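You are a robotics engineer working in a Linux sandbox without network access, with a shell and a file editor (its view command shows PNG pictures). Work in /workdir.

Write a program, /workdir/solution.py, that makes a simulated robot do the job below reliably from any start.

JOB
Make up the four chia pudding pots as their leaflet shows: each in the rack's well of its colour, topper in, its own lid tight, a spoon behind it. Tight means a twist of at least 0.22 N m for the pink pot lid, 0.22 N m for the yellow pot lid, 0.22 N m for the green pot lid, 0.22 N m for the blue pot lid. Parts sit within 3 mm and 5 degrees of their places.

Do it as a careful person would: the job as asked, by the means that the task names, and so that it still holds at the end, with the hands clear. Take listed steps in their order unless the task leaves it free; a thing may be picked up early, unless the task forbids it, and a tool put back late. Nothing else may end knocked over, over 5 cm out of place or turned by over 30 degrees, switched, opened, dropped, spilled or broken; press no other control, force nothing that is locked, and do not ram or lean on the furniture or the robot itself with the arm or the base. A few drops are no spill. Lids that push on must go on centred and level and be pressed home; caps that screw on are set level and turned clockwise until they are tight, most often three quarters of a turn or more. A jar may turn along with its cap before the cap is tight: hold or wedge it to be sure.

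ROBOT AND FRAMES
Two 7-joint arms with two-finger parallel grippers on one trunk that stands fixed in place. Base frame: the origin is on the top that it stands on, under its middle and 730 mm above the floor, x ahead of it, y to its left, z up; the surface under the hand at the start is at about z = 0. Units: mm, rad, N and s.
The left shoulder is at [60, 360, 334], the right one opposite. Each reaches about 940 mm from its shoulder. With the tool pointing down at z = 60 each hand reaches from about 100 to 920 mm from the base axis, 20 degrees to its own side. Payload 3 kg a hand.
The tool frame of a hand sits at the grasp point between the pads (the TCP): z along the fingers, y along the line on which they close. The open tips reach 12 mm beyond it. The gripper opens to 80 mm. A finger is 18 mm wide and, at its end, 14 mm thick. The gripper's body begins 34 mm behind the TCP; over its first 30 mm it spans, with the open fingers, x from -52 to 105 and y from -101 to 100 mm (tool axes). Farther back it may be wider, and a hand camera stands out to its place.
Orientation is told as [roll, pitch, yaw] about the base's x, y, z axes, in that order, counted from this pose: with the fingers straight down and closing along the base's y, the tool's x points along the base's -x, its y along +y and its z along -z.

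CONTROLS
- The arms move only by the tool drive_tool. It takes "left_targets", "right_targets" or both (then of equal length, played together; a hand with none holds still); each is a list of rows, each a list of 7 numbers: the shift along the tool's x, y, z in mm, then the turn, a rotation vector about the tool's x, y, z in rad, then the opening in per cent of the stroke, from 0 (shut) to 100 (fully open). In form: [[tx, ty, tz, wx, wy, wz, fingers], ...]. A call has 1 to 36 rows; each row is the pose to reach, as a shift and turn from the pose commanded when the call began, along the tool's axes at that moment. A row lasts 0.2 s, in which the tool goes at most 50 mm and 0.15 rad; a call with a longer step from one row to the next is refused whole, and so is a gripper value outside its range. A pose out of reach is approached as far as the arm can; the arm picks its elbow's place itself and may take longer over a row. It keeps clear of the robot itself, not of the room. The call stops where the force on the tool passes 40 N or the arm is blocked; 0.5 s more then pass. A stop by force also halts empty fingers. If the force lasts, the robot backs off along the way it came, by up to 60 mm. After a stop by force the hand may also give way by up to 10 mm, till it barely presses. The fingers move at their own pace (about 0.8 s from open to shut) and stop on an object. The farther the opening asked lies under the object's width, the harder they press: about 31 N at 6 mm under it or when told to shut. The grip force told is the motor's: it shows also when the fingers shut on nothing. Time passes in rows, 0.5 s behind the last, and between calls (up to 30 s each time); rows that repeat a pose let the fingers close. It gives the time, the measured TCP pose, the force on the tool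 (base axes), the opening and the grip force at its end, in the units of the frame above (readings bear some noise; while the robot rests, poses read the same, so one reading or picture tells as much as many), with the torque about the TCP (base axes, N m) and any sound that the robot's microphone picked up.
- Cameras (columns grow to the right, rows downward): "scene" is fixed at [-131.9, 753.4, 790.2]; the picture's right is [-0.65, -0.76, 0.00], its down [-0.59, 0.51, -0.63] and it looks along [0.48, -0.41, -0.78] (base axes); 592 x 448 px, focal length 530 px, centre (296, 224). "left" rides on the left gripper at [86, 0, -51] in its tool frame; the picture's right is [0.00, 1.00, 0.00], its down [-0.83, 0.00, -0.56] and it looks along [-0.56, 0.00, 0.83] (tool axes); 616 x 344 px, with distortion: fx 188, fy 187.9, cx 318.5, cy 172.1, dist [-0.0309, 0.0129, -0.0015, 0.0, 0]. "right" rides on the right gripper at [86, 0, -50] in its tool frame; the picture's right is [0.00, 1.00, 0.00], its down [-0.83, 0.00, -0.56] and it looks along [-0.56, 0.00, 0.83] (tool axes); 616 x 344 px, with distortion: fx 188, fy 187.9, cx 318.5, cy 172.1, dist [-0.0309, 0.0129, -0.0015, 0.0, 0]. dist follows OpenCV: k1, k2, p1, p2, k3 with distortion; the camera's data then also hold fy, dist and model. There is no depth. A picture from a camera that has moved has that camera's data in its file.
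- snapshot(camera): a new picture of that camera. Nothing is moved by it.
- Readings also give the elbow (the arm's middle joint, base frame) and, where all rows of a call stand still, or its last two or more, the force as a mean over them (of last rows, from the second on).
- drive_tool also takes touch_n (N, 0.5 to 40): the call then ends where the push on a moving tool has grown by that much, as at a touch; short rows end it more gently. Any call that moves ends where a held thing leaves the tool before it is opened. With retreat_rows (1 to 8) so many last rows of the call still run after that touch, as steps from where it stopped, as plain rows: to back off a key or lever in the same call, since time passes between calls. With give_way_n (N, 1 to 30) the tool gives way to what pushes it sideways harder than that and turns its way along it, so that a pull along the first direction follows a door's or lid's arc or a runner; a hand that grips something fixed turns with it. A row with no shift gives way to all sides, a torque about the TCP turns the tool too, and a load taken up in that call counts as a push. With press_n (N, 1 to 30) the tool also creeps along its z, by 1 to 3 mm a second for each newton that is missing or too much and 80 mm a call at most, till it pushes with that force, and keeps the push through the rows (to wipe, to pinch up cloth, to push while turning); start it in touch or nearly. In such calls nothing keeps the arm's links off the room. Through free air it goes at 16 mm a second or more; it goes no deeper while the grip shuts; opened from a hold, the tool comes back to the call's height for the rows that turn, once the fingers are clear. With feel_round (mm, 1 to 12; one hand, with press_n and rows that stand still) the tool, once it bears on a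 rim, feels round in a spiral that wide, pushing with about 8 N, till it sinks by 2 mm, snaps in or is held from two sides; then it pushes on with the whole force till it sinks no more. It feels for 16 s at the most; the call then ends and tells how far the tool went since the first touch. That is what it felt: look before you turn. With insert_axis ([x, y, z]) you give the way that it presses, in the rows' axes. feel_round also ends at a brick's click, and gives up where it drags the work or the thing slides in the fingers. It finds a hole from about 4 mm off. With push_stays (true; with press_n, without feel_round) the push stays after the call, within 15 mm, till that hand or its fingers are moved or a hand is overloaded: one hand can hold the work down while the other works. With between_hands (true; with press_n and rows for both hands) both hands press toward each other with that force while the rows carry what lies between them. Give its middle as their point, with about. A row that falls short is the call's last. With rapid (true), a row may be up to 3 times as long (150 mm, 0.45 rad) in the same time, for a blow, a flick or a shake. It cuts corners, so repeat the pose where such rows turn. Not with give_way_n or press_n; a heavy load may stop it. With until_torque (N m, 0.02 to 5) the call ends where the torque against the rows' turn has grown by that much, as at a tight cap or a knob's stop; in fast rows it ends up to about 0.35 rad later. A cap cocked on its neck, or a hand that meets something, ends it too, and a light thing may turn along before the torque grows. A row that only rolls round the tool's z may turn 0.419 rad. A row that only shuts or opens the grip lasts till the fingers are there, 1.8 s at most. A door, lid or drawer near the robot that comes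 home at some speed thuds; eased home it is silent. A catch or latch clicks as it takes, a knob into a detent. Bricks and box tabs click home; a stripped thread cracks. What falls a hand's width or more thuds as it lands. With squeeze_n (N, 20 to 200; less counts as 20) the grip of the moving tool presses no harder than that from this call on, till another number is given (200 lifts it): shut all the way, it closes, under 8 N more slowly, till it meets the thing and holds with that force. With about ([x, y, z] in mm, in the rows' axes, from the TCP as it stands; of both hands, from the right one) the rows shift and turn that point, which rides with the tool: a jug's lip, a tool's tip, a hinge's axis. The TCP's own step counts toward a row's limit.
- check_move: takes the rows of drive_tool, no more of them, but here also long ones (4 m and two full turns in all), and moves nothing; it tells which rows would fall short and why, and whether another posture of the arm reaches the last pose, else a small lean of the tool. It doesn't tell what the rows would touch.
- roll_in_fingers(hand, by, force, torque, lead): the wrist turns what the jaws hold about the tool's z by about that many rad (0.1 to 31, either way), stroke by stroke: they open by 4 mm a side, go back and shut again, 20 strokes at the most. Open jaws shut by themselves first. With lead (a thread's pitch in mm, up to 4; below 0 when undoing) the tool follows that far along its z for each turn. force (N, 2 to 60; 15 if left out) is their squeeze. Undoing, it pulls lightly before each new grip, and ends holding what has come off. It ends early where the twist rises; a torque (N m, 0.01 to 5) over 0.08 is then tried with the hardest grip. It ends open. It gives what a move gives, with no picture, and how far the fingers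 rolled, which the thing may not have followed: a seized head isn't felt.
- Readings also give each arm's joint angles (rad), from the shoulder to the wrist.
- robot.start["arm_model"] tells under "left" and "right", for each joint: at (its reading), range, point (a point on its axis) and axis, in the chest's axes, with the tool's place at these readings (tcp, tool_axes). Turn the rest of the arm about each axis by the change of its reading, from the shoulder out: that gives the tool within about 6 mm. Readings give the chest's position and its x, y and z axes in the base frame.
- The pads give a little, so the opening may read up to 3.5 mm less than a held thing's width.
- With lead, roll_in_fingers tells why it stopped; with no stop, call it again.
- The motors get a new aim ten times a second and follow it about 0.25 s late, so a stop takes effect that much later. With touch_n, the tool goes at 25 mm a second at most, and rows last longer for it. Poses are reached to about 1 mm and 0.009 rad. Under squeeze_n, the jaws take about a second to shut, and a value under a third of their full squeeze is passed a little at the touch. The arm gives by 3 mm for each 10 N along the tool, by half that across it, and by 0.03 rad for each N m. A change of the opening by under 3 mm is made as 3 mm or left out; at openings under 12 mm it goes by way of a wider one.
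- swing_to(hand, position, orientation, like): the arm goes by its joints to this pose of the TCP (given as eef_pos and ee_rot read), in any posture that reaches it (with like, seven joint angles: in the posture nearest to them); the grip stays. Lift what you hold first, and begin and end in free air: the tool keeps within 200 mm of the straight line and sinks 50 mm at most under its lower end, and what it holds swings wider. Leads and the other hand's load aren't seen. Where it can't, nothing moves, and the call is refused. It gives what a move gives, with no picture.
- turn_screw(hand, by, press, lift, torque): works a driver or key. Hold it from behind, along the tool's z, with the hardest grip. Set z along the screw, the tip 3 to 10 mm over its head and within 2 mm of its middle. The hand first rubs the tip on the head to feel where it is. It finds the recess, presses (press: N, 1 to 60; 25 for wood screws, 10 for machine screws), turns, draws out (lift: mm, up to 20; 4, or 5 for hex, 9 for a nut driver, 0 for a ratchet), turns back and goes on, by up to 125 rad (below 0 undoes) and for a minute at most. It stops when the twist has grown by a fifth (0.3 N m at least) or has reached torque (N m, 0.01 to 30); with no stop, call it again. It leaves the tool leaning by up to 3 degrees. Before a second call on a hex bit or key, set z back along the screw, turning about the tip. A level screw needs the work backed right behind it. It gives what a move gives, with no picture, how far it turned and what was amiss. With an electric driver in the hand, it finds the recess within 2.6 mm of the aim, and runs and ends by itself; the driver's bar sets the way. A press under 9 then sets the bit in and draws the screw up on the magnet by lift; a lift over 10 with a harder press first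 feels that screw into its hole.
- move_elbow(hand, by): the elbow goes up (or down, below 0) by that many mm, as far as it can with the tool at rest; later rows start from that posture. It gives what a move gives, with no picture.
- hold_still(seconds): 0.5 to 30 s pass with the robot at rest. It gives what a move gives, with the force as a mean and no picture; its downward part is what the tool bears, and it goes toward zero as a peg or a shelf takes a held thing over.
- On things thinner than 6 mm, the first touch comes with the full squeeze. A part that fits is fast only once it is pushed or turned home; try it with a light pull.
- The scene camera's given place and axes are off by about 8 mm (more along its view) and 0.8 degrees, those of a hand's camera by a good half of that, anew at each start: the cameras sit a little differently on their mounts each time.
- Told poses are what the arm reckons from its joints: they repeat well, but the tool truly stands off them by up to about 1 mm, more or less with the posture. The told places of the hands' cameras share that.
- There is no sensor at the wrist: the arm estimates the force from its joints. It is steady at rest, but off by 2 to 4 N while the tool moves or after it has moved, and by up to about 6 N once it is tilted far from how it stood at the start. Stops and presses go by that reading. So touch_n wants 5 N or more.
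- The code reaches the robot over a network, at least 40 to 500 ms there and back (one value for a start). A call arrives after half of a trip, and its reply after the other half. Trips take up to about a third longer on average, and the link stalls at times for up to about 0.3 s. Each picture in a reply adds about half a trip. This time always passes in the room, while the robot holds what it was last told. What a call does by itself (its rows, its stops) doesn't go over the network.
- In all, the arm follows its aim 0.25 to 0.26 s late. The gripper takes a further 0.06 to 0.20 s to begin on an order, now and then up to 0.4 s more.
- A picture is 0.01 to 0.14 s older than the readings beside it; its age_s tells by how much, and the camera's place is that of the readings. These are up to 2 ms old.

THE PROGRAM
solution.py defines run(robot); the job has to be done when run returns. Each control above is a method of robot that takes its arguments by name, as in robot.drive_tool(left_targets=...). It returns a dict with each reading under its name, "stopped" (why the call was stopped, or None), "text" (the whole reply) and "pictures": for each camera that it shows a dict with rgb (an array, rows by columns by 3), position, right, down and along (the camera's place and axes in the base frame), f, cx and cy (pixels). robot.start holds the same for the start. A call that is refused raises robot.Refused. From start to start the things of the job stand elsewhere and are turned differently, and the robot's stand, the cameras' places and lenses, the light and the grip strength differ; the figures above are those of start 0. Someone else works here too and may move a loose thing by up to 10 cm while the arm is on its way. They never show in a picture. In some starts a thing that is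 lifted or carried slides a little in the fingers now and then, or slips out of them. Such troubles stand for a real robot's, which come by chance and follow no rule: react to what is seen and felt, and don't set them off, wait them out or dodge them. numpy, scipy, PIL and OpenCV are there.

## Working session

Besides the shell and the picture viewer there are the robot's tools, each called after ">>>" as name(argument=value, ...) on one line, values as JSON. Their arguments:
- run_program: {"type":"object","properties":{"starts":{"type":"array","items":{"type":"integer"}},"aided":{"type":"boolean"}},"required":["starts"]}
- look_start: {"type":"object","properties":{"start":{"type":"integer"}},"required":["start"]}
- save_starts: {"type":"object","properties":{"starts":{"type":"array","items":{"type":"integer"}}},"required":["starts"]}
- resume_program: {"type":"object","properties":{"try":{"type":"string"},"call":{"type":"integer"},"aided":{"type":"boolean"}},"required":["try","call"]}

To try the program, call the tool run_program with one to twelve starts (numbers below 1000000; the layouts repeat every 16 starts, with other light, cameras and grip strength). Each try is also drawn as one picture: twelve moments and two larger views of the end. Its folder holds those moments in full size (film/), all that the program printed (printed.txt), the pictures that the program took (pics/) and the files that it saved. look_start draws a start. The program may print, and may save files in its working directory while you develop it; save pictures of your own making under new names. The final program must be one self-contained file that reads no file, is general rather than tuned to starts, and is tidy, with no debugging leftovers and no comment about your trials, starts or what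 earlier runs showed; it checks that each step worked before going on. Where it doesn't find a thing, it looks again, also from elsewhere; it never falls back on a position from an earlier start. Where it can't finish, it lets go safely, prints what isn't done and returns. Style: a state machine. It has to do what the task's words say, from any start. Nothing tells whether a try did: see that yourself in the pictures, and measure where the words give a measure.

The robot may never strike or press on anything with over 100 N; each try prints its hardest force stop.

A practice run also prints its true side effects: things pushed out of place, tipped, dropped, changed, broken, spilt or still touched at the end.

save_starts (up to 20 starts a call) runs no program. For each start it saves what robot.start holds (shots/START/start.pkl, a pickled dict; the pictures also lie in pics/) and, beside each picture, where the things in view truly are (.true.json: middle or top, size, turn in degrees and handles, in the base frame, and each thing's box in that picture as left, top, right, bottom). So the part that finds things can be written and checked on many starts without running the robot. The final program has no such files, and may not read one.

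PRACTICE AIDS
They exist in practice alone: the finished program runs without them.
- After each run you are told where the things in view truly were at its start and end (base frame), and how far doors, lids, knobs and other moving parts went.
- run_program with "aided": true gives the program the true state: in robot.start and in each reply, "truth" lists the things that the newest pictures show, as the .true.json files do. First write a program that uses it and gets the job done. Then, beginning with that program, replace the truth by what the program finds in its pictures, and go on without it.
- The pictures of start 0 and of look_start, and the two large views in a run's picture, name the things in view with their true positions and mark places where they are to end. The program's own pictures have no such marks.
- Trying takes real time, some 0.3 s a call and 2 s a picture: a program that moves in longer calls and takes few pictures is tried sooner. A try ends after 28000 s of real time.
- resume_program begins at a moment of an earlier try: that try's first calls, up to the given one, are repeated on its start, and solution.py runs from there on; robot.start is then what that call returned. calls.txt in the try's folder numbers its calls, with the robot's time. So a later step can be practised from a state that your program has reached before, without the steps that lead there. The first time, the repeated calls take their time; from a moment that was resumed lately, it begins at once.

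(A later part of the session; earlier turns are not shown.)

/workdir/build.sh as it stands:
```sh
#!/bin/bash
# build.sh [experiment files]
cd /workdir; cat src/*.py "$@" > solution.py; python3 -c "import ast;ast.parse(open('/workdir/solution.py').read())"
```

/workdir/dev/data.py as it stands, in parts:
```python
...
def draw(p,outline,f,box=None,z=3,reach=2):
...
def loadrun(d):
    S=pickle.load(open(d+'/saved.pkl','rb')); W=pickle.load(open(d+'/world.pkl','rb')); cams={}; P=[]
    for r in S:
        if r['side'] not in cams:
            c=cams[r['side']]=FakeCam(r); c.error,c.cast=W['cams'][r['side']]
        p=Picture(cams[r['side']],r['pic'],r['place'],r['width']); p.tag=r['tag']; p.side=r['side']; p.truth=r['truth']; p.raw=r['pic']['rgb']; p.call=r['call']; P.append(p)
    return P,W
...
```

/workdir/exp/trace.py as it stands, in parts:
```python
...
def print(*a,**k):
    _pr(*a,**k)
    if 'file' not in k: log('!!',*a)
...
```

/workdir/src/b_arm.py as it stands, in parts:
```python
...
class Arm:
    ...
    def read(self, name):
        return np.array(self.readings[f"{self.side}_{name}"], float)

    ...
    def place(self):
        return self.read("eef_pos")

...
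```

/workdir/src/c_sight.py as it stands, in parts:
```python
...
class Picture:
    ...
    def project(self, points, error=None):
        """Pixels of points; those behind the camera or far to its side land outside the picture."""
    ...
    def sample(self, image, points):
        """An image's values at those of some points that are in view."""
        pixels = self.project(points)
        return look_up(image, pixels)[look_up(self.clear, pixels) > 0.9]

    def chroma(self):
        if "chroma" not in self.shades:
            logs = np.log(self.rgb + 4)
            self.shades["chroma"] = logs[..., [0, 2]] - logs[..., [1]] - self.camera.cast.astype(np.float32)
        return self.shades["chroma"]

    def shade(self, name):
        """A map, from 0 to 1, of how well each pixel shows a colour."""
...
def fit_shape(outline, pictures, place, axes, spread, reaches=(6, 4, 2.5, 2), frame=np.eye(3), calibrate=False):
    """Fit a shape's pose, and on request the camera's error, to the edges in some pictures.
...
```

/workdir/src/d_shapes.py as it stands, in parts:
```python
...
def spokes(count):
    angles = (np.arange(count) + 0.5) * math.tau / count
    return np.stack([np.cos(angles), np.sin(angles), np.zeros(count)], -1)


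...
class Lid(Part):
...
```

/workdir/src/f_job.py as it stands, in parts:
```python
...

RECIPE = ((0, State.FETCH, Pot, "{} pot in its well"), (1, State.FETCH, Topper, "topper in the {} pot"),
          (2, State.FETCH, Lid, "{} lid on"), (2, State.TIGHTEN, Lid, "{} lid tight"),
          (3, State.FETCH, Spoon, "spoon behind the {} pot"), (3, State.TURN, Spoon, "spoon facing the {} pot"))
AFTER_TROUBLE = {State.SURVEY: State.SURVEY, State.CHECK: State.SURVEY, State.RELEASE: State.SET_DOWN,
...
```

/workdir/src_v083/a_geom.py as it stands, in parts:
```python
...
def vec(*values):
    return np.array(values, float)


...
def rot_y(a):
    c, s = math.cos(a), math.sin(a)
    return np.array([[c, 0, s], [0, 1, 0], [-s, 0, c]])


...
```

```bash
cd /workdir; for f in runs/0[4-9]*_start*/printed.txt; do d=$(dirname $f); case $d in *066_*) continue;; esac; if grep -q "left the tool\|has left the fingers" $f; then echo "$(basename $d | sed 's/_start/:/') $(grep "left the tool\|has left the fingers" $f | sed 's/:.*//; s/ in its well//; s/in the //; s/behind the //' | tr '\n' '|') $(tail -1 $f | cut -c1-8)"; fi; done | awk '{k=$1; sub(/.*:/,"",k); a[k]=$0} END{for(k in a) print a[k]}' | sort | cut -c1-110
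```

```text
047:1020 green pot| Not done
047:1021 topper green pot| All four
047:1024 pink pot| Not done
052:1029 pink pot|topper pink pot| All four
052:1032 blue lid on| All four
052:1037 blue pot| All four
052:1039 pink pot| All four
053:1054 blue pot| All four
054:1057 green pot|topper pink pot| Not done
054:1063 green lid on| Not done
062:1066 blue lid on| Not done
062:1075 Looking round| All four
071:1087 blue pot| All four
079:1092 green lid on| All four
079:1099 topper yellow pot| All four
079:1100 green lid on|blue lid on| All four
083:1109 blue pot| All four
083:1110 green lid on| All four
083:1112 pink pot|Looking round| All four
```

```bash
cd /workdir; cp -r src src_v084; ./build.sh exp/trace.py
```

```text
(no output)
```

>>> run_program(starts=[1117,1118,1119,1120,1121,1122,1123,1124,1125,1126,1127,1128])

```text
start 1117: the program ran to its end; ended at 1755 s after 843 calls; force stops 0; side effects: none; picture: runs/084_start1117/film.png
truly, at the start (base frame, mm): white pot rack middle [334.0, 347.0, 20.0], turned -90.0 degrees; pink pudding pot middle [330.0, 36.0, 39.0], turned -97.0 degrees; strawberry topper middle [119.0, 66.0, 13.0], turned -91.0 degrees; bamboo spoon middle [470.0, 419.0, 20.0], turned 90.0 degrees; yellow pudding pot middle [457.0, 559.0, 39.0], turned -106.0 degrees; granola topper middle [114.0, 486.0, 13.0], turned -91.0 degrees; bamboo spoon middle [470.0, 373.0, 20.0], turned 90.0 degrees; green pudding pot middle [365.0, 673.0, 39.0], turned -68.0 degrees; strawberry topper middle [363.0, 576.0, 13.0], turned 120.0 degrees; bamboo spoon middle [470.0, 327.0, 20.0], turned 90.0 degrees; blue pudding pot middle [488.0, 185.0, 39.0], turned -116.0 degrees; granola topper middle [397.0, 117.0, 13.0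], turned -175.0 degrees; bamboo spoon middle [470.0, 281.0, 20.0], turned 90.0 degrees; pink pot lid middle [217.0, 541.0, 14.0], turned -28.0 degrees; yellow pot lid middle [185.0, 162.0, 14.0], turned -79.0 degrees; green pot lid middle [498.0, 11.0, 14.0], turned 98.0 degrees
truly, at the end (base frame, mm): white pot rack middle [336.0, 347.0, 20.0], turned -90.0 degrees; pink pudding pot middle [322.0, 477.0, 45.0], turned -93.0 degrees; strawberry topper middle [322.0, 305.0, 84.0], turned 153.0 degrees; bamboo spoon middle [377.0, 390.0, 66.0], turned 90.0 degrees; yellow pudding pot middle [322.0, 391.0, 45.0], turned 89.0 degrees; granola topper middle [320.0, 219.0, 84.0], turned 36.0 degrees; bamboo spoon middle [377.0, 476.0, 66.0], turned 90.0 degrees; green pudding pot middle [322.0, 305.0, 45.0], turned 88.0 degrees; strawberry topper middle [323.0, 477.0, 84.0], turned -5.0 degrees; bamboo spoon middle [376.0, 304.0, 66.0], turned 90.0 degrees; blue pudding pot middle [321.0, 219.0, 45.0], turned -79.0 degrees; granola topper middle [322.0, 391.0, 84.0], turned 110.0 degrees; bamboo spoon middle [376.0, 218.0, 66.0], turned 90.0 degrees; pink pot lid middle [322.0, 477.0, 86.0], turned 87.0 degrees; yellow pot lid middle [322.0, 391.0, 86.0], turned 179.0 degrees; green pot lid middle [322.0, 305.0, 86.0], turned -134.0 degrees
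All four pots are made up.

start 1118: the program ran to its end; ended at 1809 s after 819 calls; force stops 0; side effects: none; picture: runs/084_start1118/film.png
truly, at the start (base frame, mm): white pot rack middle [323.0, 350.0, 20.0], turned -90.0 degrees; pink pudding pot middle [331.0, 32.0, 39.0], turned -91.0 degrees; strawberry topper middle [149.0, 45.0, 13.0], turned -81.0 degrees; bamboo spoon middle [456.0, 421.0, 20.0], turned 91.0 degrees; yellow pudding pot middle [464.0, 571.0, 39.0], turned -64.0 degrees; granola topper middle [180.0, 489.0, 13.0], turned -67.0 degrees; bamboo spoon middle [457.0, 375.0, 20.0], turned 91.0 degrees; green pudding pot middle [368.0, 661.0, 39.0], turned -68.0 degrees; strawberry topper middle [209.0, 572.0, 13.0], turned -88.0 degrees; bamboo spoon middle [458.0, 329.0, 20.0], turned 91.0 degrees; blue pudding pot middle [457.0, 195.0, 39.0], turned -102.0 degrees; granola topper middle [330.0, 110.0, 13.0], turned -73.0 degrees; bamboo spoon middle [458.0, 283.0, 20.0], turned 91.0 degrees; pink pot lid middle [141.0, 664.0, 14.0], turned -64.0 degrees; yellow pot lid middle [137.0, 177.0, 14.0], turned -104.0 degrees; green pot lid middle [524.0, 76.0, 14.0], turned -30.0 degrees
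truly, at the end (base frame, mm): white pot rack middle [326.0, 351.0, 20.0], turned -90.0 degrees; pink pudding pot middle [311.0, 480.0, 45.0], turned 127.0 degrees; strawberry topper middle [311.0, 481.0, 84.0], turned -120.0 degrees; bamboo spoon middle [366.0, 394.0, 66.0], turned 90.0 degrees; yellow pudding pot middle [310.0, 394.0, 45.0], turned 86.0 degrees; granola topper middle [311.0, 222.0, 84.0], turned 57.0 degrees; bamboo spoon middle [366.0, 480.0, 66.0], turned 90.0 degrees; strawberry topper middle [311.0, 308.0, 84.0], turned 61.0 degrees; bamboo spoon middle [366.0, 308.0, 66.0], turned 90.0 degrees; granola topper middle [311.0, 395.0, 84.0], turned -164.0 degrees; bamboo spoon middle [366.0, 222.0, 66.0], turned 90.0 degrees; pink pot lid middle [311.0, 480.0, 86.0], turned 43.0 degrees; yellow pot lid middle [310.0, 394.0, 86.0], turned 28.0 degrees; green pot lid middle [311.0, 308.0, 86.0], turned 161.0 degrees; blue pot lid middle [311.0, 222.0, 86.0], turned 101.0 degrees; grey spoon comb middle [442.0, 352.0, 10.0], turned -89.0 degrees
All four pots are made up.

start 1119: the program ran to its end; ended at 1490 s after 745 calls; force stops 0; side effects: none; picture: runs/084_start1119/film.png
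truly, at the start (base frame, mm): white pot rack middle [300.0, 50.0, 20.0], turned -89.0 degrees; pink pudding pot middle [325.0, -255.0, 39.0], turned -90.0 degrees; strawberry topper middle [178.0, -263.0, 13.0], turned 40.0 degrees; bamboo spoon middle [463.0, 152.0, 20.0], turned 77.0 degrees; yellow pudding pot middle [415.0, 266.0, 39.0], turned -102.0 degrees; granola topper middle [134.0, 144.0, 13.0], turned -55.0 degrees; bamboo spoon middle [453.0, 107.0, 20.0], turned 77.0 degrees; green pudding pot middle [324.0, 363.0, 39.0], turned -69.0 degrees; strawberry topper middle [326.0, 276.0, 13.0], turned -109.0 degrees; bamboo spoon middle [442.0, 62.0, 20.0], turned 77.0 degrees; blue pudding pot middle [443.0, -121.0, 39.0], turned -94.0 degrees; granola topper middle [344.0, -172.0, 13.0], turned 108.0 degrees; bamboo spoon middle [432.0, 18.0, 20.0], turned 77.0 degrees; pink pot lid middle [220.0, 345.0, 14.0], turned -96.0 degrees; yellow pot lid middle [185.0, -146.0, 14.0], turned -118.0 degrees; green pot lid middle [506.0, -279.0, 14.0], turned -67.0 degrees
truly, at the end (base frame, mm): white pot rack middle [302.0, 52.0, 20.0], turned -89.0 degrees; pink pudding pot middle [286.0, 181.0, 45.0], turned 133.0 degrees; strawberry topper middle [289.0, 9.0, 84.0], turned -86.0 degrees; bamboo spoon middle [345.0, -76.0, 66.0], turned 91.0 degrees; yellow pudding pot middle [286.0, 95.0, 45.0], turned 164.0 degrees; granola topper middle [290.0, -78.0, 84.0], turned -161.0 degrees; bamboo spoon middle [343.0, 10.0, 66.0], turned 90.0 degrees; green pudding pot middle [289.0, 9.0, 45.0], turned 125.0 degrees; strawberry topper middle [286.0, 181.0, 84.0], turned -176.0 degrees; bamboo spoon middle [342.0, 95.0, 66.0], turned 91.0 degrees; blue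 pudding pot middle [290.0, -77.0, 45.0], turned 131.0 degrees; granola topper middle [287.0, 95.0, 84.0], turned 55.0 degrees; bamboo spoon middle [341.0, 181.0, 66.0], turned 91.0 degrees; pink pot lid middle [286.0, 181.0, 86.0], turned 29.0 degrees; yellow pot lid middle [286.0, 95.0, 86.0], turned 42.0 degrees; green pot lid middle [289.0, 9.0, 86.0], turned 39.0 degrees
green lid on: the fingers closed to 0 mm instead of on the green lid
All four pots are made up.

start 1120: the program ran to its end; ended at 1527 s after 708 calls; force stops 0; side effects: none; picture: runs/084_start1120/film.png
truly, at the start (base frame, mm): white pot rack middle [323.0, 250.0, 20.0], turned -90.0 degrees; pink pudding pot middle [370.0, -64.0, 39.0], turned -104.0 degrees; strawberry topper middle [281.0, -59.0, 13.0], turned 85.0 degrees; bamboo spoon middle [471.0, 319.0, 20.0], turned 90.0 degrees; yellow pudding pot middle [442.0, 415.0, 39.0], turned -78.0 degrees; granola topper middle [213.0, 480.0, 13.0], turned -117.0 degrees; bamboo spoon middle [471.0, 273.0, 20.0], turned 90.0 degrees; green pudding pot middle [310.0, 547.0, 39.0], turned 106.0 degrees; strawberry topper middle [345.0, 470.0, 13.0], turned -93.0 degrees; bamboo spoon middle [471.0, 227.0, 20.0], turned 90.0 degrees; blue pudding pot middle [429.0, 97.0, 39.0], turned -107.0 degrees; granola topper middle [323.0, 11.0, 13.0], turned -89.0 degrees; bamboo spoon middle [471.0, 181.0, 20.0], turned 90.0 degrees; pink pot lid middle [100.0, 504.0, 14.0], turned -139.0 degrees; yellow pot lid middle [153.0, 148.0, 14.0], turned -113.0 degrees; green pot lid middle [506.0, -87.0, 14.0], turned 72.0 degrees
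truly, at the end (base frame, mm): white pot rack middle [327.0, 250.0, 20.0], turned -90.0 degrees; pink pudding pot middle [312.0, 380.0, 45.0], turned 28.0 degrees; strawberry topper middle [312.0, 208.0, 84.0], turned -124.0 degrees; bamboo spoon middle [367.0, 121.0, 66.0], turned 91.0 degrees; yellow pudding pot middle [313.0, 294.0, 45.0], turned 92.0 degrees; granola topper middle [313.0, 121.0, 84.0], turned 31.0 degrees; bamboo spoon middle [367.0, 294.0, 66.0], turned 91.0 degrees; green pudding pot middle [312.0, 208.0, 45.0], turned -73.0 degrees; strawberry topper middle [312.0, 380.0, 84.0], turned 18.0 degrees; bamboo spoon middle [367.0, 379.0, 66.0], turned 90.0 degrees; blue pudding pot middle [313.0, 121.0, 45.0], turned 141.0 degrees; granola topper middle [313.0, 294.0, 84.0], turned 144.0 degrees; bamboo spoon middle [367.0, 207.0, 66.0], turned 90.0 degrees; pink pot lid middle [312.0, 380.0, 86.0], turned -35.0 degrees; yellow pot lid middle [313.0, 294.0, 86.0], turned 19.0 degrees; green pot lid middle [312.0, 208.0, 86.0], turned -165.0 degrees
All four pots are made up.

start 1121: the program ran to its end; ended at 1632 s after 751 calls; force stops 0; side effects: none; picture: runs/084_start1121/film.png
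truly, at the start (base frame, mm): white pot rack middle [334.0, 148.0, 20.0], turned -90.0 degrees; pink pudding pot middle [390.0, -167.0, 39.0], turned -106.0 degrees; bamboo spoon middle [466.0, 183.0, 20.0], turned 89.0 degrees; yellow pudding pot middle [449.0, 326.0, 39.0], turned -119.0 degrees; granola topper middle [195.0, 371.0, 13.0], turned -103.0 degrees; bamboo spoon middle [465.0, 137.0, 20.0], turned 89.0 degrees; green pudding pot middle [377.0, 461.0, 39.0], turned -89.0 degrees; strawberry topper middle [227.0, 295.0, 13.0], turned -85.0 degrees; bamboo spoon middle [464.0, 91.0, 20.0], turned 89.0 degrees; blue pudding pot middle [478.0, -68.0, 39.0], turned -109.0 degrees; granola topper middle [347.0, -84.0, 13.0], turned -163.0 degrees; bamboo spoon middle [463.0, 45.0, 20.0], turned 89.0 degrees; pink pot lid middle [198.0, 465.0, 14.0], turned -78.0 degrees; yellow pot lid middle [240.0, -107.0, 14.0], turned -66.0 degrees; green pot lid middle [470.0, -173.0, 14.0], turned 0.0 degrees; blue pot lid middle [554.0, 466.0, 14.0], turned -102.0 degrees
truly, at the end (base frame, mm): white pot rack middle [336.0, 147.0, 20.0], turned -90.0 degrees; pink pudding pot middle [321.0, 276.0, 45.0], turned 12.0 degrees; strawberry topper middle [322.0, 104.0, 84.0], turned 77.0 degrees; bamboo spoon middle [376.0, 275.0, 66.0], turned 90.0 degrees; yellow pudding pot middle [321.0, 191.0, 45.0], turned 60.0 degrees; granola topper middle [321.0, 17.0, 84.0], turned 112.0 degrees; bamboo spoon middle [376.0, 190.0, 66.0], turned 90.0 degrees; green pudding pot middle [321.0, 105.0, 45.0], turned 42.0 degrees; strawberry topper middle [321.0, 276.0, 84.0], turned 143.0 degrees; bamboo spoon middle [376.0, 103.0, 66.0], turned 90.0 degrees; blue pudding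 pot middle [321.0, 17.0, 45.0], turned 106.0 degrees; granola topper middle [321.0, 190.0, 84.0], turned 76.0 degrees; bamboo spoon middle [376.0, 18.0, 66.0], turned 90.0 degrees; pink pot lid middle [321.0, 276.0, 86.0], turned -27.0 degrees; yellow pot lid middle [321.0, 191.0, 86.0], turned -14.0 degrees; green pot lid middle [321.0, 105.0, 86.0], turned 54.0 degrees
topper in the green pot: the fingers closed to 0 mm instead of on the strawberry topper
All four pots are made up.

start 1122: the program ran to its end; ended at 1413 s after 743 calls; force stops 0; side effects: none; picture: runs/084_start1122/film.png
truly, at the start (base frame, mm): white pot rack middle [272.0, 51.0, 20.0], turned -89.0 degrees; pink pudding pot middle [300.0, -273.0, 39.0], turned -83.0 degrees; strawberry topper middle [81.0, -221.0, 13.0], turned -115.0 degrees; bamboo spoon middle [421.0, 119.0, 20.0], turned 90.0 degrees; yellow pudding pot middle [399.0, 185.0, 39.0], turned -94.0 degrees; granola topper middle [50.0, 153.0, 13.0], turned -94.0 degrees; bamboo spoon middle [421.0, 73.0, 20.0], turned 90.0 degrees; green pudding pot middle [270.0, 363.0, 39.0], turned -152.0 degrees; strawberry topper middle [151.0, 137.0, 13.0], turned -80.0 degrees; bamboo spoon middle [421.0, 27.0, 20.0], turned 90.0 degrees; blue pudding pot middle [436.0, -142.0, 39.0], turned -96.0 degrees; granola topper middle [345.0, -196.0, 13.0], turned -92.0 degrees; bamboo spoon middle [421.0, -19.0, 20.0], turned 90.0 degrees; pink pot lid middle [161.0, 250.0, 14.0], turned -168.0 degrees; yellow pot lid middle [199.0, -205.0, 14.0], turned -123.0 degrees; green pot lid middle [458.0, -279.0, 14.0], turned -88.0 degrees
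truly, at the end (base frame, mm): white pot rack middle [274.0, 46.0, 20.0], turned -90.0 degrees; pink pudding pot middle [258.0, 176.0, 45.0], turned 92.0 degrees; strawberry topper middle [259.0, 175.0, 84.0], turned 111.0 degrees; bamboo spoon middle [314.0, 90.0, 66.0], turned 90.0 degrees; yellow pudding pot middle [259.0, 89.0, 45.0], turned 139.0 degrees; granola topper middle [259.0, -84.0, 84.0], turned 116.0 degrees; bamboo spoon middle [313.0, 176.0, 66.0], turned 90.0 degrees; green pudding pot middle [259.0, 4.0, 45.0], turned 39.0 degrees; strawberry topper middle [260.0, 4.0, 84.0], turned -109.0 degrees; bamboo spoon middle [315.0, -83.0, 66.0], turned 91.0 degrees; blue pudding pot middle [259.0, -84.0, 45.0], turned 154.0 degrees; granola topper middle [258.0, 89.0, 84.0], turned -160.0 degrees; bamboo spoon middle [314.0, 4.0, 66.0], turned 90.0 degrees; pink pot lid middle [258.0, 176.0, 86.0], turned 31.0 degrees; yellow pot lid middle [259.0, 89.0, 86.0], turned -57.0 degrees; green pot lid middle [259.0, 4.0, 86.0], turned 96.0 degrees
All four pots are made up.

start 1123: the program ran to its end; ended at 1987 s after 898 calls; force stops 0; side effects: none; picture: runs/084_start1123/film.png
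truly, at the start (base frame, mm): white pot rack middle [323.0, 150.0, 20.0], turned -90.0 degrees; pink pudding pot middle [320.0, -150.0, 39.0], turned -79.0 degrees; strawberry topper middle [115.0, -89.0, 13.0], turned -64.0 degrees; bamboo spoon middle [457.0, 176.0, 20.0], turned 89.0 degrees; yellow pudding pot middle [478.0, 306.0, 39.0], turned -102.0 degrees; granola topper middle [164.0, 242.0, 13.0], turned -110.0 degrees; bamboo spoon middle [457.0, 130.0, 20.0], turned 89.0 degrees; green pudding pot middle [326.0, 476.0, 39.0], turned 101.0 degrees; strawberry topper middle [201.0, 332.0, 13.0], turned -74.0 degrees; bamboo spoon middle [456.0, 84.0, 20.0], turned 89.0 degrees; blue pudding pot middle [460.0, -54.0, 39.0], turned -94.0 degrees; granola topper middle [384.0, -67.0, 13.0], turned -101.0 degrees; bamboo spoon middle [456.0, 38.0, 20.0], turned 89.0 degrees; pink pot lid middle [193.0, 431.0, 14.0], turned -27.0 degrees; yellow pot lid middle [230.0, -91.0, 14.0], turned -54.0 degrees; green pot lid middle [514.0, -184.0, 14.0], turned -111.0 degrees
truly, at the end (base frame, mm): white pot rack middle [325.0, 148.0, 20.0], turned -90.0 degrees; pink pudding pot middle [311.0, 277.0, 45.0], turned 86.0 degrees; strawberry topper middle [310.0, 105.0, 84.0], turned -135.0 degrees; bamboo spoon middle [366.0, 104.0, 66.0], turned 90.0 degrees; yellow pudding pot middle [311.0, 192.0, 45.0], turned -105.0 degrees; granola topper middle [310.0, 18.0, 84.0], turned 177.0 degrees; bamboo spoon middle [365.0, 18.0, 66.0], turned 90.0 degrees; green pudding pot middle [311.0, 105.0, 45.0], turned -80.0 degrees; strawberry topper middle [311.0, 278.0, 84.0], turned -169.0 degrees; bamboo spoon middle [366.0, 191.0, 66.0], turned 90.0 degrees;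 blue pudding pot middle [311.0, 18.0, 45.0], turned 124.0 degrees; granola topper middle [311.0, 192.0, 84.0], turned -172.0 degrees; bamboo spoon middle [366.0, 277.0, 66.0], turned 90.0 degrees; pink pot lid middle [311.0, 277.0, 86.0], turned 131.0 degrees; yellow pot lid middle [311.0, 192.0, 86.0], turned 48.0 degrees; green pot lid middle [311.0, 105.0, 86.0], turned 11.0 degrees
yellow pot in its well: the fingers met something beside the yellow pot
yellow pot in its well: the right arm was stopped on its way (stopped in row 4 (right hand): the held thing left the tool; the commanded pose is now the measured one)
Looking round: the yellow pot is not where it was
All four pots are made up.

start 1124: the program ran to its end; ended at 1523 s after 772 calls; force stops 0; side effects: none; picture: runs/084_start1124/film.png
truly, at the start (base frame, mm): white pot rack middle [323.0, 350.0, 20.0], turned -90.0 degrees; pink pudding pot middle [392.0, 34.0, 39.0], turned -29.0 degrees; bamboo spoon middle [460.0, 412.0, 20.0], turned 92.0 degrees; yellow pudding pot middle [484.0, 493.0, 39.0], turned -86.0 degrees; granola topper middle [128.0, 526.0, 13.0], turned -92.0 degrees; bamboo spoon middle [462.0, 366.0, 20.0], turned 92.0 degrees; green pudding pot middle [341.0, 666.0, 39.0], turned -91.0 degrees; strawberry topper middle [363.0, 589.0, 13.0], turned -66.0 degrees; bamboo spoon middle [463.0, 320.0, 20.0], turned 92.0 degrees; blue pudding pot middle [444.0, 184.0, 39.0], turned -60.0 degrees; granola topper middle [353.0, 135.0, 13.0], turned -93.0 degrees; bamboo spoon middle [464.0, 274.0, 20.0], turned 92.0 degrees; pink pot lid middle [152.0, 626.0, 14.0], turned -82.0 degrees; yellow pot lid middle [185.0, 243.0, 14.0], turned -100.0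 degrees; green pot lid middle [499.0, 51.0, 14.0], turned -70.0 degrees; blue pot lid middle [549.0, 645.0, 14.0], turned -94.0 degrees
truly, at the end (base frame, mm): white pot rack middle [326.0, 350.0, 20.0], turned -91.0 degrees; pink pudding pot middle [312.0, 480.0, 45.0], turned 12.0 degrees; strawberry topper middle [311.0, 309.0, 84.0], turned 97.0 degrees; bamboo spoon middle [367.0, 393.0, 66.0], turned 90.0 degrees; yellow pudding pot middle [311.0, 394.0, 45.0], turned -31.0 degrees; granola topper middle [312.0, 394.0, 84.0], turned 142.0 degrees; bamboo spoon middle [364.0, 222.0, 66.0], turned 89.0 degrees; green pudding pot middle [310.0, 308.0, 45.0], turned 60.0 degrees; strawberry topper middle [312.0, 480.0, 84.0], turned 168.0 degrees; bamboo spoon middle [365.0, 307.0, 66.0], turned 90.0 degrees; blue pudding pot middle [310.0, 222.0, 45.0], turned 156.0 degrees; granola topper middle [310.0, 222.0, 84.0], turned -167.0 degrees; bamboo spoon middle [368.0, 479.0, 66.0], turned 89.0 degrees; pink pot lid middle [312.0, 480.0, 86.0], turned 33.0 degrees; yellow pot lid middle [311.0, 394.0, 86.0], turned 107.0 degrees; green pot lid middle [310.0, 308.0, 86.0], turned 134.0 degrees
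topper in the yellow pot: the fingers closed to 0 mm instead of on the granola topper
All four pots are made up.

start 1125: the program ran to its end; ended at 1679 s after 836 calls; force stops 2, the hardest at 40 N; side effects: none; picture: runs/084_start1125/film.png
truly, at the start (base frame, mm): white pot rack middle [323.0, 50.0, 20.0], turned -90.0 degrees; pink pudding pot middle [360.0, -259.0, 39.0], turned -105.0 degrees; strawberry topper middle [154.0, -242.0, 13.0], turned -107.0 degrees; bamboo spoon middle [467.0, 124.0, 20.0], turned 83.0 degrees; yellow pudding pot middle [494.0, 216.0, 39.0], turned -113.0 degrees; granola topper middle [186.0, 226.0, 13.0], turned -123.0 degrees; bamboo spoon middle [461.0, 79.0, 20.0], turned 83.0 degrees; green pudding pot middle [347.0, 357.0, 39.0], turned -94.0 degrees; strawberry topper middle [325.0, 285.0, 13.0], turned -90.0 degrees; bamboo spoon middle [456.0, 33.0, 20.0], turned 83.0 degrees; blue pudding pot middle [424.0, -115.0, 39.0], turned -67.0 degrees; granola topper middle [330.0, -174.0, 13.0], turned -86.0 degrees; bamboo spoon middle [450.0, -13.0, 20.0], turned 83.0 degrees; pink pot lid middle [233.0, 368.0, 14.0], turned -80.0 degrees; yellow pot lid middle [219.0, -96.0, 14.0], turned -97.0 degrees; green pot lid middle [552.0, -267.0, 14.0], turned -115.0 degrees
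truly, at the end (base frame, mm): white pot rack middle [323.0, 52.0, 20.0], turned -90.0 degrees; pink pudding pot middle [309.0, 181.0, 45.0], turned 111.0 degrees; strawberry topper middle [307.0, 10.0, 84.0], turned -167.0 degrees; bamboo spoon middle [467.0, 124.0, 20.0], turned 83.0 degrees; yellow pudding pot middle [308.0, 96.0, 45.0], turned -174.0 degrees; granola topper middle [308.0, -77.0, 84.0], turned -20.0 degrees; bamboo spoon middle [364.0, 95.0, 66.0], turned 90.0 degrees; green pudding pot middle [308.0, 9.0, 45.0], turned 94.0 degrees; strawberry topper middle [309.0, 180.0, 84.0], turned -161.0 degrees; bamboo spoon middle [363.0, -78.0, 66.0], turned 90.0 degrees; blue pudding pot middle [308.0, -77.0, 45.0], turned 69.0 degrees; granola topper middle [309.0, 96.0, 84.0], turned 164.0 degrees; bamboo spoon middle [364.0, 181.0, 66.0], turned 90.0 degrees; pink pot lid middle [309.0, 181.0, 86.0], turned 49.0 degrees; yellow pot lid middle [308.0, 96.0, 86.0], turned 107.0 degrees; green pot lid middle [494.0, -324.0, 14.0], turned 24.0 degrees
green lid on: the right arm was stopped on its way (stopped in row 4 (right hand): the held thing left the tool; the commanded pose is now the measured one)
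green lid on: the green lid is not where it was
green lid on: the green lid is not where it was
Looking round: the green lid is not where it was
green lid on: the green lid is not where it was
green lid on: the green lid is not where it was
Not done: green lid on; green lid tight; spoon behind the green pot; spoon facing the green pot

start 1126: the program ran to its end; ended at 1842 s after 841 calls; force stops 1, the hardest at 42 N; side effects: none; picture: runs/084_start1126/film.png
truly, at the start (base frame, mm): white pot rack middle [314.0, 152.0, 20.0], turned -91.0 degrees; pink pudding pot middle [346.0, -153.0, 39.0], turned -79.0 degrees; strawberry topper middle [169.0, -140.0, 13.0], turned 91.0 degrees; bamboo spoon middle [473.0, 204.0, 20.0], turned 88.0 degrees; yellow pudding pot middle [491.0, 304.0, 39.0], turned -74.0 degrees; granola topper middle [181.0, 267.0, 13.0], turned -94.0 degrees; bamboo spoon middle [471.0, 158.0, 20.0], turned 88.0 degrees; green pudding pot middle [393.0, 454.0, 39.0], turned -62.0 degrees; strawberry topper middle [313.0, 403.0, 13.0], turned -90.0 degrees; bamboo spoon middle [469.0, 112.0, 20.0], turned 88.0 degrees; blue pudding pot middle [501.0, -45.0, 39.0], turned -92.0 degrees; granola topper middle [330.0, -73.0, 13.0], turned -92.0 degrees; bamboo spoon middle [467.0, 66.0, 20.0], turned 88.0 degrees; pink pot lid middle [212.0, 469.0, 14.0], turned -92.0 degrees; yellow pot lid middle [164.0, -46.0, 14.0], turned -73.0 degrees; green pot lid middle [477.0, -152.0, 14.0], turned -85.0 degrees
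truly, at the end (base frame, mm): white pot rack middle [319.0, 152.0, 20.0], turned -92.0 degrees; pink pudding pot middle [310.0, 282.0, 45.0], turned 84.0 degrees; strawberry topper middle [303.0, 109.0, 84.0], turned -20.0 degrees; bamboo spoon middle [358.0, 107.0, 66.0], turned 88.0 degrees; yellow pudding pot middle [306.0, 196.0, 45.0], turned -65.0 degrees; granola topper middle [298.0, 24.0, 84.0], turned 152.0 degrees; bamboo spoon middle [361.0, 194.0, 66.0], turned 88.0 degrees; green pudding pot middle [303.0, 109.0, 45.0], turned 101.0 degrees; strawberry topper middle [310.0, 282.0, 84.0], turned 109.0 degrees; bamboo spoon middle [354.0, 22.0, 66.0], turned 88.0 degrees; blue pudding pot middle [299.0, 23.0, 45.0], turned 113.0 degrees; granola topper middle [305.0, 196.0, 84.0], turned -119.0 degrees; bamboo spoon middle [364.0, 280.0, 66.0], turned 88.0 degrees; pink pot lid middle [310.0, 282.0, 86.0], turned -30.0 degrees; yellow pot lid middle [306.0, 196.0, 86.0], turned 33.0 degrees; green pot lid middle [303.0, 109.0, 86.0], turned 108.0 degrees
green pot in its well: the fingers closed to 0 mm instead of on the green pot
green pot in its well: the left arm was stopped on its way (stopped in row 4 (left hand): the held thing left the tool; the commanded pose is now the measured one)
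All four pots are made up.

start 1127: the program ran to its end; ended at 1579 s after 809 calls; force stops 0; side effects: none; picture: runs/084_start1127/film.png
truly, at the start (base frame, mm): white pot rack middle [273.0, 100.0, 20.0], turned -90.0 degrees; pink pudding pot middle [271.0, -204.0, 39.0], turned -111.0 degrees; strawberry topper middle [89.0, -203.0, 13.0], turned -65.0 degrees; bamboo spoon middle [421.0, 191.0, 20.0], turned 87.0 degrees; yellow pudding pot middle [407.0, 286.0, 39.0], turned -120.0 degrees; bamboo spoon middle [419.0, 145.0, 20.0], turned 87.0 degrees; green pudding pot middle [306.0, 407.0, 39.0], turned -61.0 degrees; strawberry topper middle [165.0, 243.0, 13.0], turned -76.0 degrees; bamboo spoon middle [416.0, 99.0, 20.0], turned 87.0 degrees; blue pudding pot middle [436.0, -60.0, 39.0], turned -120.0 degrees; granola topper middle [313.0, -120.0, 13.0], turned -86.0 degrees; bamboo spoon middle [414.0, 53.0, 20.0], turned 87.0 degrees; pink pot lid middle [180.0, 381.0, 14.0], turned -90.0 degrees; green pot lid middle [473.0, -194.0, 14.0], turned -71.0 degrees; blue pot lid middle [506.0, 378.0, 14.0], turned -68.0 degrees; silver pole middle [363.0, -310.0, 80.0], turned -90.0 degrees
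truly, at the end (base frame, mm): white pot rack middle [275.0, 99.0, 20.0], turned -90.0 degrees; pink pudding pot middle [260.0, 228.0, 45.0], turned 33.0 degrees; strawberry topper middle [259.0, 56.0, 84.0], turned 165.0 degrees; bamboo spoon middle [315.0, 56.0, 66.0], turned 90.0 degrees; yellow pudding pot middle [259.0, 141.0, 45.0], turned 72.0 degrees; granola topper middle [260.0, -31.0, 84.0], turned -166.0 degrees; bamboo spoon middle [315.0, 228.0, 66.0], turned 89.0 degrees; green pudding pot middle [260.0, 56.0, 45.0], turned 120.0 degrees; strawberry topper middle [259.0, 228.0, 84.0], turned 167.0 degrees; bamboo spoon middle [315.0, 142.0, 66.0], turned 90.0 degrees; blue pudding pot middle [260.0, -31.0, 45.0], turned 34.0 degrees; granola topper middle [259.0, 141.0, 84.0], turned 150.0 degrees; bamboo spoon middle [315.0, -30.0, 66.0], turned 91.0 degrees; pink pot lid middle [260.0, 228.0, 86.0], turned -3.0 degrees; yellow pot lid middle [259.0, 141.0, 86.0], turned -41.0 degrees; green pot lid middle [260.0, 56.0, 86.0], turned 93.0 degrees
All four pots are made up.

start 1128: the program ran to its end; ended at 1557 s after 792 calls; force stops 0; side effects: none; picture: runs/084_start1128/film.png
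truly, at the start (base frame, mm): white pot rack middle [323.0, 250.0, 20.0], turned -90.0 degrees; pink pudding pot middle [333.0, -55.0, 39.0], turned -93.0 degrees; bamboo spoon middle [464.0, 313.0, 20.0], turned 89.0 degrees; yellow pudding pot middle [499.0, 389.0, 39.0], turned -93.0 degrees; granola topper middle [210.0, 349.0, 13.0], turned -27.0 degrees; bamboo spoon middle [464.0, 267.0, 20.0], turned 89.0 degrees; green pudding pot middle [428.0, 444.0, 39.0], turned -93.0 degrees; strawberry topper middle [343.0, 480.0, 13.0], turned -103.0 degrees; bamboo spoon middle [463.0, 221.0, 20.0], turned 89.0 degrees; blue pudding pot middle [453.0, 59.0, 39.0], turned -117.0 degrees; granola topper middle [365.0, 27.0, 13.0], turned -86.0 degrees; bamboo spoon middle [462.0, 175.0, 20.0], turned 89.0 degrees; pink pot lid middle [99.0, 513.0, 14.0], turned 67.0 degrees; yellow pot lid middle [195.0, 131.0, 14.0], turned -103.0 degrees; green pot lid middle [548.0, -56.0, 14.0], turned -83.0 degrees; blue pot lid middle [520.0, 567.0, 14.0], turned -63.0 degrees
truly, at the end (base frame, mm): white pot rack middle [324.0, 252.0, 20.0], turned -90.0 degrees; pink pudding pot middle [310.0, 382.0, 45.0], turned 39.0 degrees; strawberry topper middle [308.0, 209.0, 84.0], turned 73.0 degrees; bamboo spoon middle [365.0, 381.0, 66.0], turned 90.0 degrees; yellow pudding pot middle [309.0, 296.0, 45.0], turned -82.0 degrees; granola topper middle [309.0, 122.0, 84.0], turned -19.0 degrees; bamboo spoon middle [365.0, 295.0, 66.0], turned 90.0 degrees; green pudding pot middle [308.0, 209.0, 45.0], turned 104.0 degrees; strawberry topper middle [309.0, 382.0, 84.0], turned 58.0 degrees; bamboo spoon middle [364.0, 209.0, 66.0], turned 90.0 degrees; blue pudding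 pot middle [309.0, 122.0, 45.0], turned 131.0 degrees; granola topper middle [309.0, 296.0, 84.0], turned 174.0 degrees; bamboo spoon middle [364.0, 122.0, 66.0], turned 90.0 degrees; pink pot lid middle [310.0, 382.0, 86.0], turned 131.0 degrees; yellow pot lid middle [309.0, 296.0, 86.0], turned 110.0 degrees; green pot lid middle [308.0, 209.0, 86.0], turned 7.0 degrees
All four pots are made up.
```

```bash
cd /workdir; sed -n '/^!! green lid on: the right arm/,$p' runs/084_start1125/log.txt | grep "^== \(fetch green\|stand_up\|look_round\)\|^!!\|green lid\|find_astray\| pic " | cut -c1-118 | awk '/ pic /{printf "%s ",$3;next}{print}' | head -34
```

```text
!! green lid on: the right arm was stopped on its way (stopped in row 4 (right hand): the held thing left the tool; th
== release green lid on
== check green lid on
49 50    fit green lid [307.6   9.6  77. ] d [0. 0. 0.] tilt 0.0 sup 0.00 n 0
== look_round green lid on
51 52 53 54    fit green lid [ 491.4 -321.9    0. ] d [-0.6  2.1  0. ] tilt 0.0 sup 0.43 n 169
   fit green lid [ 491.4 -322.2   27.5] d [-0.  -0.3  0. ] tilt 180.0 sup 0.41 n 121
== stand_up green lid on
55 56 57 58 59 == fetch green lid on
   approach right green lid [ 491.4 -321.9    0. ] cost 9 yaw 180 lean 0 hold None+0 tilt 0
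60    fit green lid [ 492.2 -324.3    0. ] d [ 0.7 -2.4  0. ] tilt 0.0 sup 0.34 n 50
!! green lid on: the green lid is not where it was
== release green lid on
== check green lid on
== look_round green lid on
61 62 63 64    fit green lid [ 490.  -322.1    0. ] d [ 0.  -0.1  0. ] tilt 0.0 sup 0.42 n 162
   fit green lid [ 490.1 -322.1    0. ] d [-1.3 -0.2  0. ] tilt 0.0 sup 0.41 n 159
   fit green lid [ 491.8 -324.4   27.5] d [ 1.8 -2.3  0. ] tilt 180.0 sup 0.50 n 150
   fit green lid [ 491.8 -324.3   27.5] d [ 1.7 -2.2  0. ] tilt 180.0 sup 0.52 n 154
== stand_up green lid on
== fetch green lid on
   approach right green lid [ 490.  -322.1    0. ] cost 23 yaw 60 lean 16 hold None+0 tilt 0
65    fit green lid [ 493.9 -323.     0. ] d [ 3.8 -0.9  0. ] tilt 0.0 sup 0.35 n 40
!! green lid on: the green lid is not where it was
== release green lid on
== check green lid on
== look_round green lid on
66 67 68 69    fit green lid [ 490.7 -321.4    0. ] d [-1.3  0.6  0. ] tilt 0.0 sup 0.39 n 125
   fit green lid [ 490.7 -321.4    0. ] d [0.7 0.7 0. ] tilt 0.0 sup 0.39 n 125
70 71    fit green lid [ 490.7 -322.4    0. ] d [-1.3 -0.4  0. ] tilt 0.0 sup 0.37 n 131
   fit green lid [ 490.7 -322.3    0. ] d [ 0.7 -0.2  0. ] tilt 0.0 sup 0.37 n 133
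72 73    fit green lid [ 491.2 -323.3    0. ] d [-0.8  0.7  0. ] tilt 0.0 sup 0.38 n 237
   fit green lid [ 491.1 -323.3    0. ] d [ 1.1 -1.2  0. ] tilt 0.0 sup 0.37 n 227
   find_astray True [('green lid', array([ 493.3, -324.6,   13.1]), 173, -7)]
```

```bash
cd /workdir; python3 dev/show.py runs/084_start1125 51:494,-324,14,70 60:494,-324,14,70 65:494,-324,14,70 73:494,-324,14,70 >/dev/null; sed -n '/find_astray True/,$p' runs/084_start1125/log.txt | grep "^== \(fetch green\|stand_up\|look_round\|hand\)\|^!!\|green lid\|find_astray\| pic " | cut -c1-110 | awk '/ pic /{printf "%s ",$3;next}{print}' | head -16; grep -n "class Part" -A62 src/d_shapes.py | grep -n "least_support\|spread\|def take" -A1 | cut -c1-140; cat dev/data.py | grep "^def "
```

```text
   find_astray True [('green lid', array([ 493.3, -324.6,   13.1]), 173, -7)]
== stand_up green lid on
74 75    find_astray True [('green lid', array([ 493.5, -324.9,   13.3]), 174, 109)]
   approach right green lid [ 494.  -326.3   27. ] cost 32 yaw 329 lean 16 hold 7.5+0 tilt 0
76    fit green lid [ 494.8 -326.8   27. ] d [ 0.9 -0.4  0. ] tilt 173.8 sup 0.39 n 38
!! Looking round: the green lid is not where it was
== look_round 
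77 78 79 80    fit green lid [ 490.8 -321.9    0. ] d [0.8 2.1 0. ] tilt 0.0 sup 0.44 n 175
   fit green lid [ 490.8 -321.9    0. ] d [-3.2  4.4  0. ] tilt 0.0 sup 0.44 n 174
   fit green lid [ 490.8 -322.1   27.5] d [ 0.  -0.2  0. ] tilt 180.0 sup 0.43 n 130
   fit green lid [ 490.7 -322.1   27.5] d [-0.  -0.2  0. ] tilt 180.0 sup 0.44 n 131
== stand_up 
== fetch green lid on
   approach right green lid [ 490.8 -321.9    0. ] cost 54 yaw 80 lean 32 hold None+0 tilt 0
81    fit green lid [ 493.  -322.9    0. ] d [ 2.2 -1.   0. ] tilt 0.0 sup 0.38 n 45
!! green lid on: the green lid is not where it was
def load(d):
def alltruth(P):
def draw(p,outline,f,box=None,z=3,reach=2):
def grid(ims,cols,out='/workdir/v/a.png'):
def ready(d):
def loadrun(d):
def crop(p,point,half,size=400,gamma=.75):
def loadjob(d,call=None):
```

View /workdir/v/a.png

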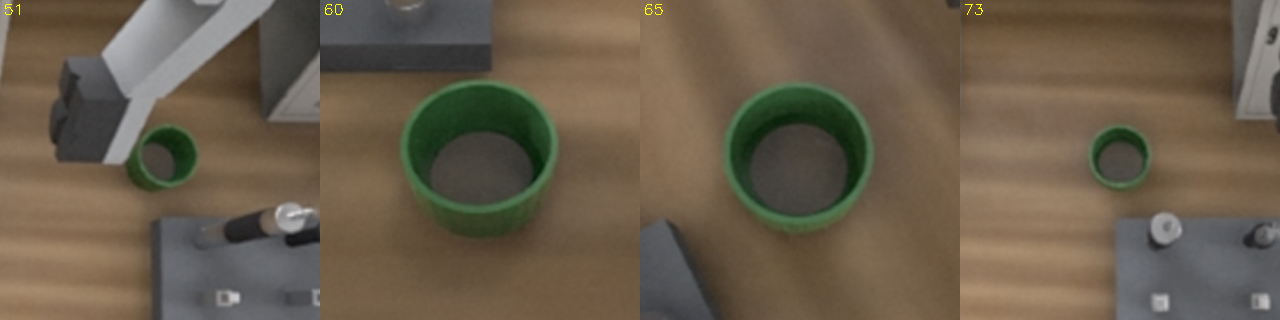

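```bash
cd /workdir; sed -n 5,20p src/c_sight.py | cut -c1-150; grep -n "def shade" -A20 src/c_sight.py; grep -n "elif cue\|if cue" src/c_sight.py; sed -n 108,119p src/c_sight.py;  sed -n 130,143p src/c_sight.py; grep -n "def brim" -A12 src/d_shapes.py; grep -n "def seen_through" -A8 src/d_shapes.py; grep -n "least_support" src/d_shapes.py | cut -c1-130; sed -n '/^def draw/,/^def grid/p' dev/data.py | cut -c1-170
```

```text
# Hue ranges (degrees) and least strengths of the colours, in the plane of log(R/G) and log(B/G).
HUES = {"pink": (9, 50, 0.22), "yellow": (-100, -71, 0.55), "green": (-170, -110, 0.25),
        "blue": (105, 160, 0.25), "red": (-14, 9, 0.45), "brown": (-70, -30, 0.17), "rose": (-3, 50, 0.22)}
# Where the wells' floors lie in that plane. Unlike the rack's white, they do not wash out in bright light.
WELL_CHROMA = {"pink": (0.57, 0.22), "green": (-0.55, -0.49), "blue": (-0.43, 0.49)}


def look_up(image, pixels):
    """The image's values at pixels (an array of any shape, by 2), interpolated."""
    flat = pixels.reshape(-1, 2).astype(np.float32)
    padded = np.zeros((len(flat) // 512 + 1, 512, 2), np.float32)
    padded.reshape(-1, 2)[:len(flat)] = flat
    values = cv2.remap(image, padded, None, cv2.INTER_LINEAR, borderMode=cv2.BORDER_REPLICATE)
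    return values.reshape(-1, *image.shape[2:])[:len(flat)].reshape(pixels.shape[:-1] + image.shape[2:])


95:    def shade(self, name):
96-        """A map, from 0 to 1, of how well each pixel shows a colour."""
97-        if name not in self.shades:
98-            red, blue = np.moveaxis(self.chroma(), -1, 0)
99-            strength = np.hypot(red, blue)
100-            if name == "grey":
101-                shade = 1 - ramp(strength, 0.2, 0.2)
102-            elif name == "slate":
103-                shade = ramp(blue - red, -0.05, 0.4) * ramp(-strength, -0.45, 0.2)
104-            elif name == "light":
105-                shade = np.log(self.rgb.min(-1) + 4) / math.log(260)
106-            else:
107-                low, high, least = HUES[name]
108-                hue = np.degrees(np.arctan2(blue, red))
109-                shade = ramp(hue, low, 6) * ramp(-hue, -high, 6) * ramp(strength, least, 0.12)
110-            self.shades[name] = shade.astype(np.float32)
111-        return self.shades[name]
112-
113-    def edges_near(self, pixels, normals, cue, reach):
114-        """Along each normal, the way to the edge at which the cue ends, and whether there is one."""
115-        step, side = 0.5, 4
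120:        if cue == "white":
125:        elif cue == "ridge":
133:            if cue == "any":
                hue = np.degrees(np.arctan2(blue, red))
                shade = ramp(hue, low, 6) * ramp(-hue, -high, 6) * ramp(strength, least, 0.12)
            self.shades[name] = shade.astype(np.float32)
        return self.shades[name]

    def edges_near(self, pixels, normals, cue, reach):
        """Along each normal, the way to the edge at which the cue ends, and whether there is one."""
        step, side = 0.5, 4
        ways = np.arange(-reach - step * side, reach + step * (side + 0.5), step)
        probes = pixels[:, None] + normals[:, None] * ways[None, :, None]
        colours = look_up(self.rgb, probes)
        inner, here, outer = slice(None, -2 * side), slice(side, -side), slice(2 * side, None)
            gate *= look_up(self.shade("grey"), probes)[:, here] * 0.7 + 0.3
        else:
            slope = np.linalg.norm(np.gradient(colours, step, axis=1), axis=-1)[:, here]
            if cue == "any":
                gate = ramp(slope / (colours.max((1, 2))[:, None] + 10), 0.05, 0.05)
            else:
                shade = look_up(self.shade(cue), probes)
                gate = np.maximum(shade[:, inner] - shade[:, outer], 0)
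        peaks = np.zeros_like(slope)
        peaks[:, 1:-1] = (slope[:, 1:-1] >= slope[:, :-2]) & (slope[:, 1:-1] > slope[:, 2:])
        merit = peaks * gate * np.sqrt(slope) * (1 - 0.5 * (ways[here] / reach) ** 2)
        rows, best = np.arange(len(pixels)), np.clip(merit.argmax(1), 1, merit.shape[1] - 2)
        before, top, after = slope[rows, best - 1], slope[rows, best], slope[rows, best + 1]
        fine = np.clip((after - before) / (2 * (2 * top - before - after) + 1e-6), -0.5, 0.5)
55:def brim(radius, z, outward, eye, cue):
56-    """What the upper (outward 1) or lower (-1) edge of a cylinder about the z axis adds to its outline."""
57-    in_view = (eye[2] - z) * outward > 0
58-    ring = circle(z * UP, radius, "inside" if in_view else "below" if outward > 0 else "above", cue)
59-    return ring.where(facing(ring, eye) < -0.1 if in_view else facing(ring, eye) > 0.15)
60-
61-
62-def seen_through(edge, eye, centre, radius):
63-    """The part of an edge for which the line of sight passes through a level disc."""
64-    passing = edge.points + (eye - edge.points) * (centre[2] - edge.points[:, 2:]) / (eye[2] - edge.points[:, 2:])
65-    return edge.where(np.linalg.norm(passing - centre, axis=1) < radius)
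66-
67-
62:def seen_through(edge, eye, centre, radius):
63-    """The part of an edge for which the line of sight passes through a level disc."""
64-    passing = edge.points + (eye - edge.points) * (centre[2] - edge.points[:, 2:]) / (eye[2] - edge.points[:, 2:])
65-    return edge.where(np.linalg.norm(passing - centre, axis=1) < radius)
66-
67-
68-def hollow(centre, radius, floor, top, eye, cue):
69-    """The outline of what can be seen of a round hollow's floor."""
70-    return [seen_through(circle(at_height(centre, z), radius, "inside", cue, 48), eye, at_height(centre, other),
128:    spread, least_support = vec(4, 4, 0, 0, 0, 0), 0.4
297:    leeway, least_support = vec(2, 2, 4, 0.06, 0.06, 0), 0.55
def draw(p,outline,f,box=None,z=3,reach=2):
    pts,found,nrm,n=trace(outline,p,f.place,f.axes,p.camera.error,reach)
    E=np.vstack([p.project(f.place+e.points@f.axes.T) for e in outline(f.axes.T@(p.eye-f.place))])
    if box is None:
        c=(E.min(0)+E.max(0))/2; h=(E.max(0)-E.min(0)).max()/2+8; box=(c[0]-h,c[1]-h,2*h,2*h); z=z/(2*h)
    M=np.array([[z,0,-box[0]*z],[0,z,-box[1]*z]],float)
    im=cv2.warpAffine(p.raw[...,::-1].copy(),M,(int(round(box[2]*z)),int(round(box[3]*z))),flags=cv2.INTER_CUBIC)
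    im=(255*(im/255.)**.75).astype(np.uint8)
    for A,col in ((E,(0,0,255)),(found,(0,255,255))):
        for q in A: cv2.circle(im,tuple(int(v) for v in np.clip((M@[*q,1])*16,-1e5,1e5)),16,col,-1,cv2.LINE_AA,4)
    return im[::-1,::-1].copy()
def grid(ims,cols,out='/workdir/v/a.png'):
```

```bash
cd /workdir; sed -n '/^def loadrun/,/^def crop/p' dev/data.py | cut -c1-150 | head -14; cat > dev/t1125.py <<'E'
exec(open('/workdir/dev/data.py').read())
P=loadrun('runs/084_start1125'); P=P[0] if isinstance(P,tuple) else P
ims=[]
for i in (60,65):
    p=P[i]; lid=Lid('green lid','green')
    f=fit_shape(lid.outline,[p],vec(494,-324,27.5),rot_y(math.pi),lid.spread,(8,5,3,2)); print(f.place.round(1),round(f.support,2),f.count,p.camera.cast.round(2))
    ims.append(cv2.resize(draw(p,lid.outline,f,z=320),(320,320)))
    c=p.project(vec(494,-324,14)[None])[0].astype(int); s=p.shade('green')[c[1]-45:c[1]+45,c[0]-45:c[0]+45][::-1,::-1]
    ims.append(cv2.resize(cv2.cvtColor((255*s).astype(np.uint8),cv2.COLOR_GRAY2BGR),(320,320)))
    for name,pts in (('rim',vec(494,-324,27.5)+28*spokes(24)),('inner',vec(494,-324,14)+25*spokes(24))):
        ch=p.sample(p.chroma(),pts); print(name,np.percentile(np.degrees(np.arctan2(ch[:,1],ch[:,0])),[10,50,90]).round(),np.median(np.hypot(*ch.T)).round(2))
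cv2.imwrite('/workdir/v/a.png',np.hstack(ims))
E
python3 dev/t1125.py
```

```text
def loadrun(d):
    S=pickle.load(open(d+'/saved.pkl','rb')); W=pickle.load(open(d+'/world.pkl','rb')); cams={}; P=[]
    for r in S:
        if r['side'] not in cams:
            c=cams[r['side']]=FakeCam(r); c.error,c.cast=W['cams'][r['side']]
        p=Picture(cams[r['side']],r['pic'],r['place'],r['width']); p.tag=r['tag']; p.side=r['side']; p.truth=r['truth']; p.raw=r['pic']['rgb']; p.call
    return P,W
def crop(p,point,half,size=400,gamma=.75):
[ 492.6 -323.6   27.5] 0.68 88 [ 0. -0.]
rim [-134. -132. -128.] 0.66
inner [-136. -134. -116.] 1.02
[ 493.9 -323.6   27.5] 0.86 90 [ 0. -0.]
rim [-136. -133. -130.] 0.63
inner [-137. -134. -127.] 1.01
```

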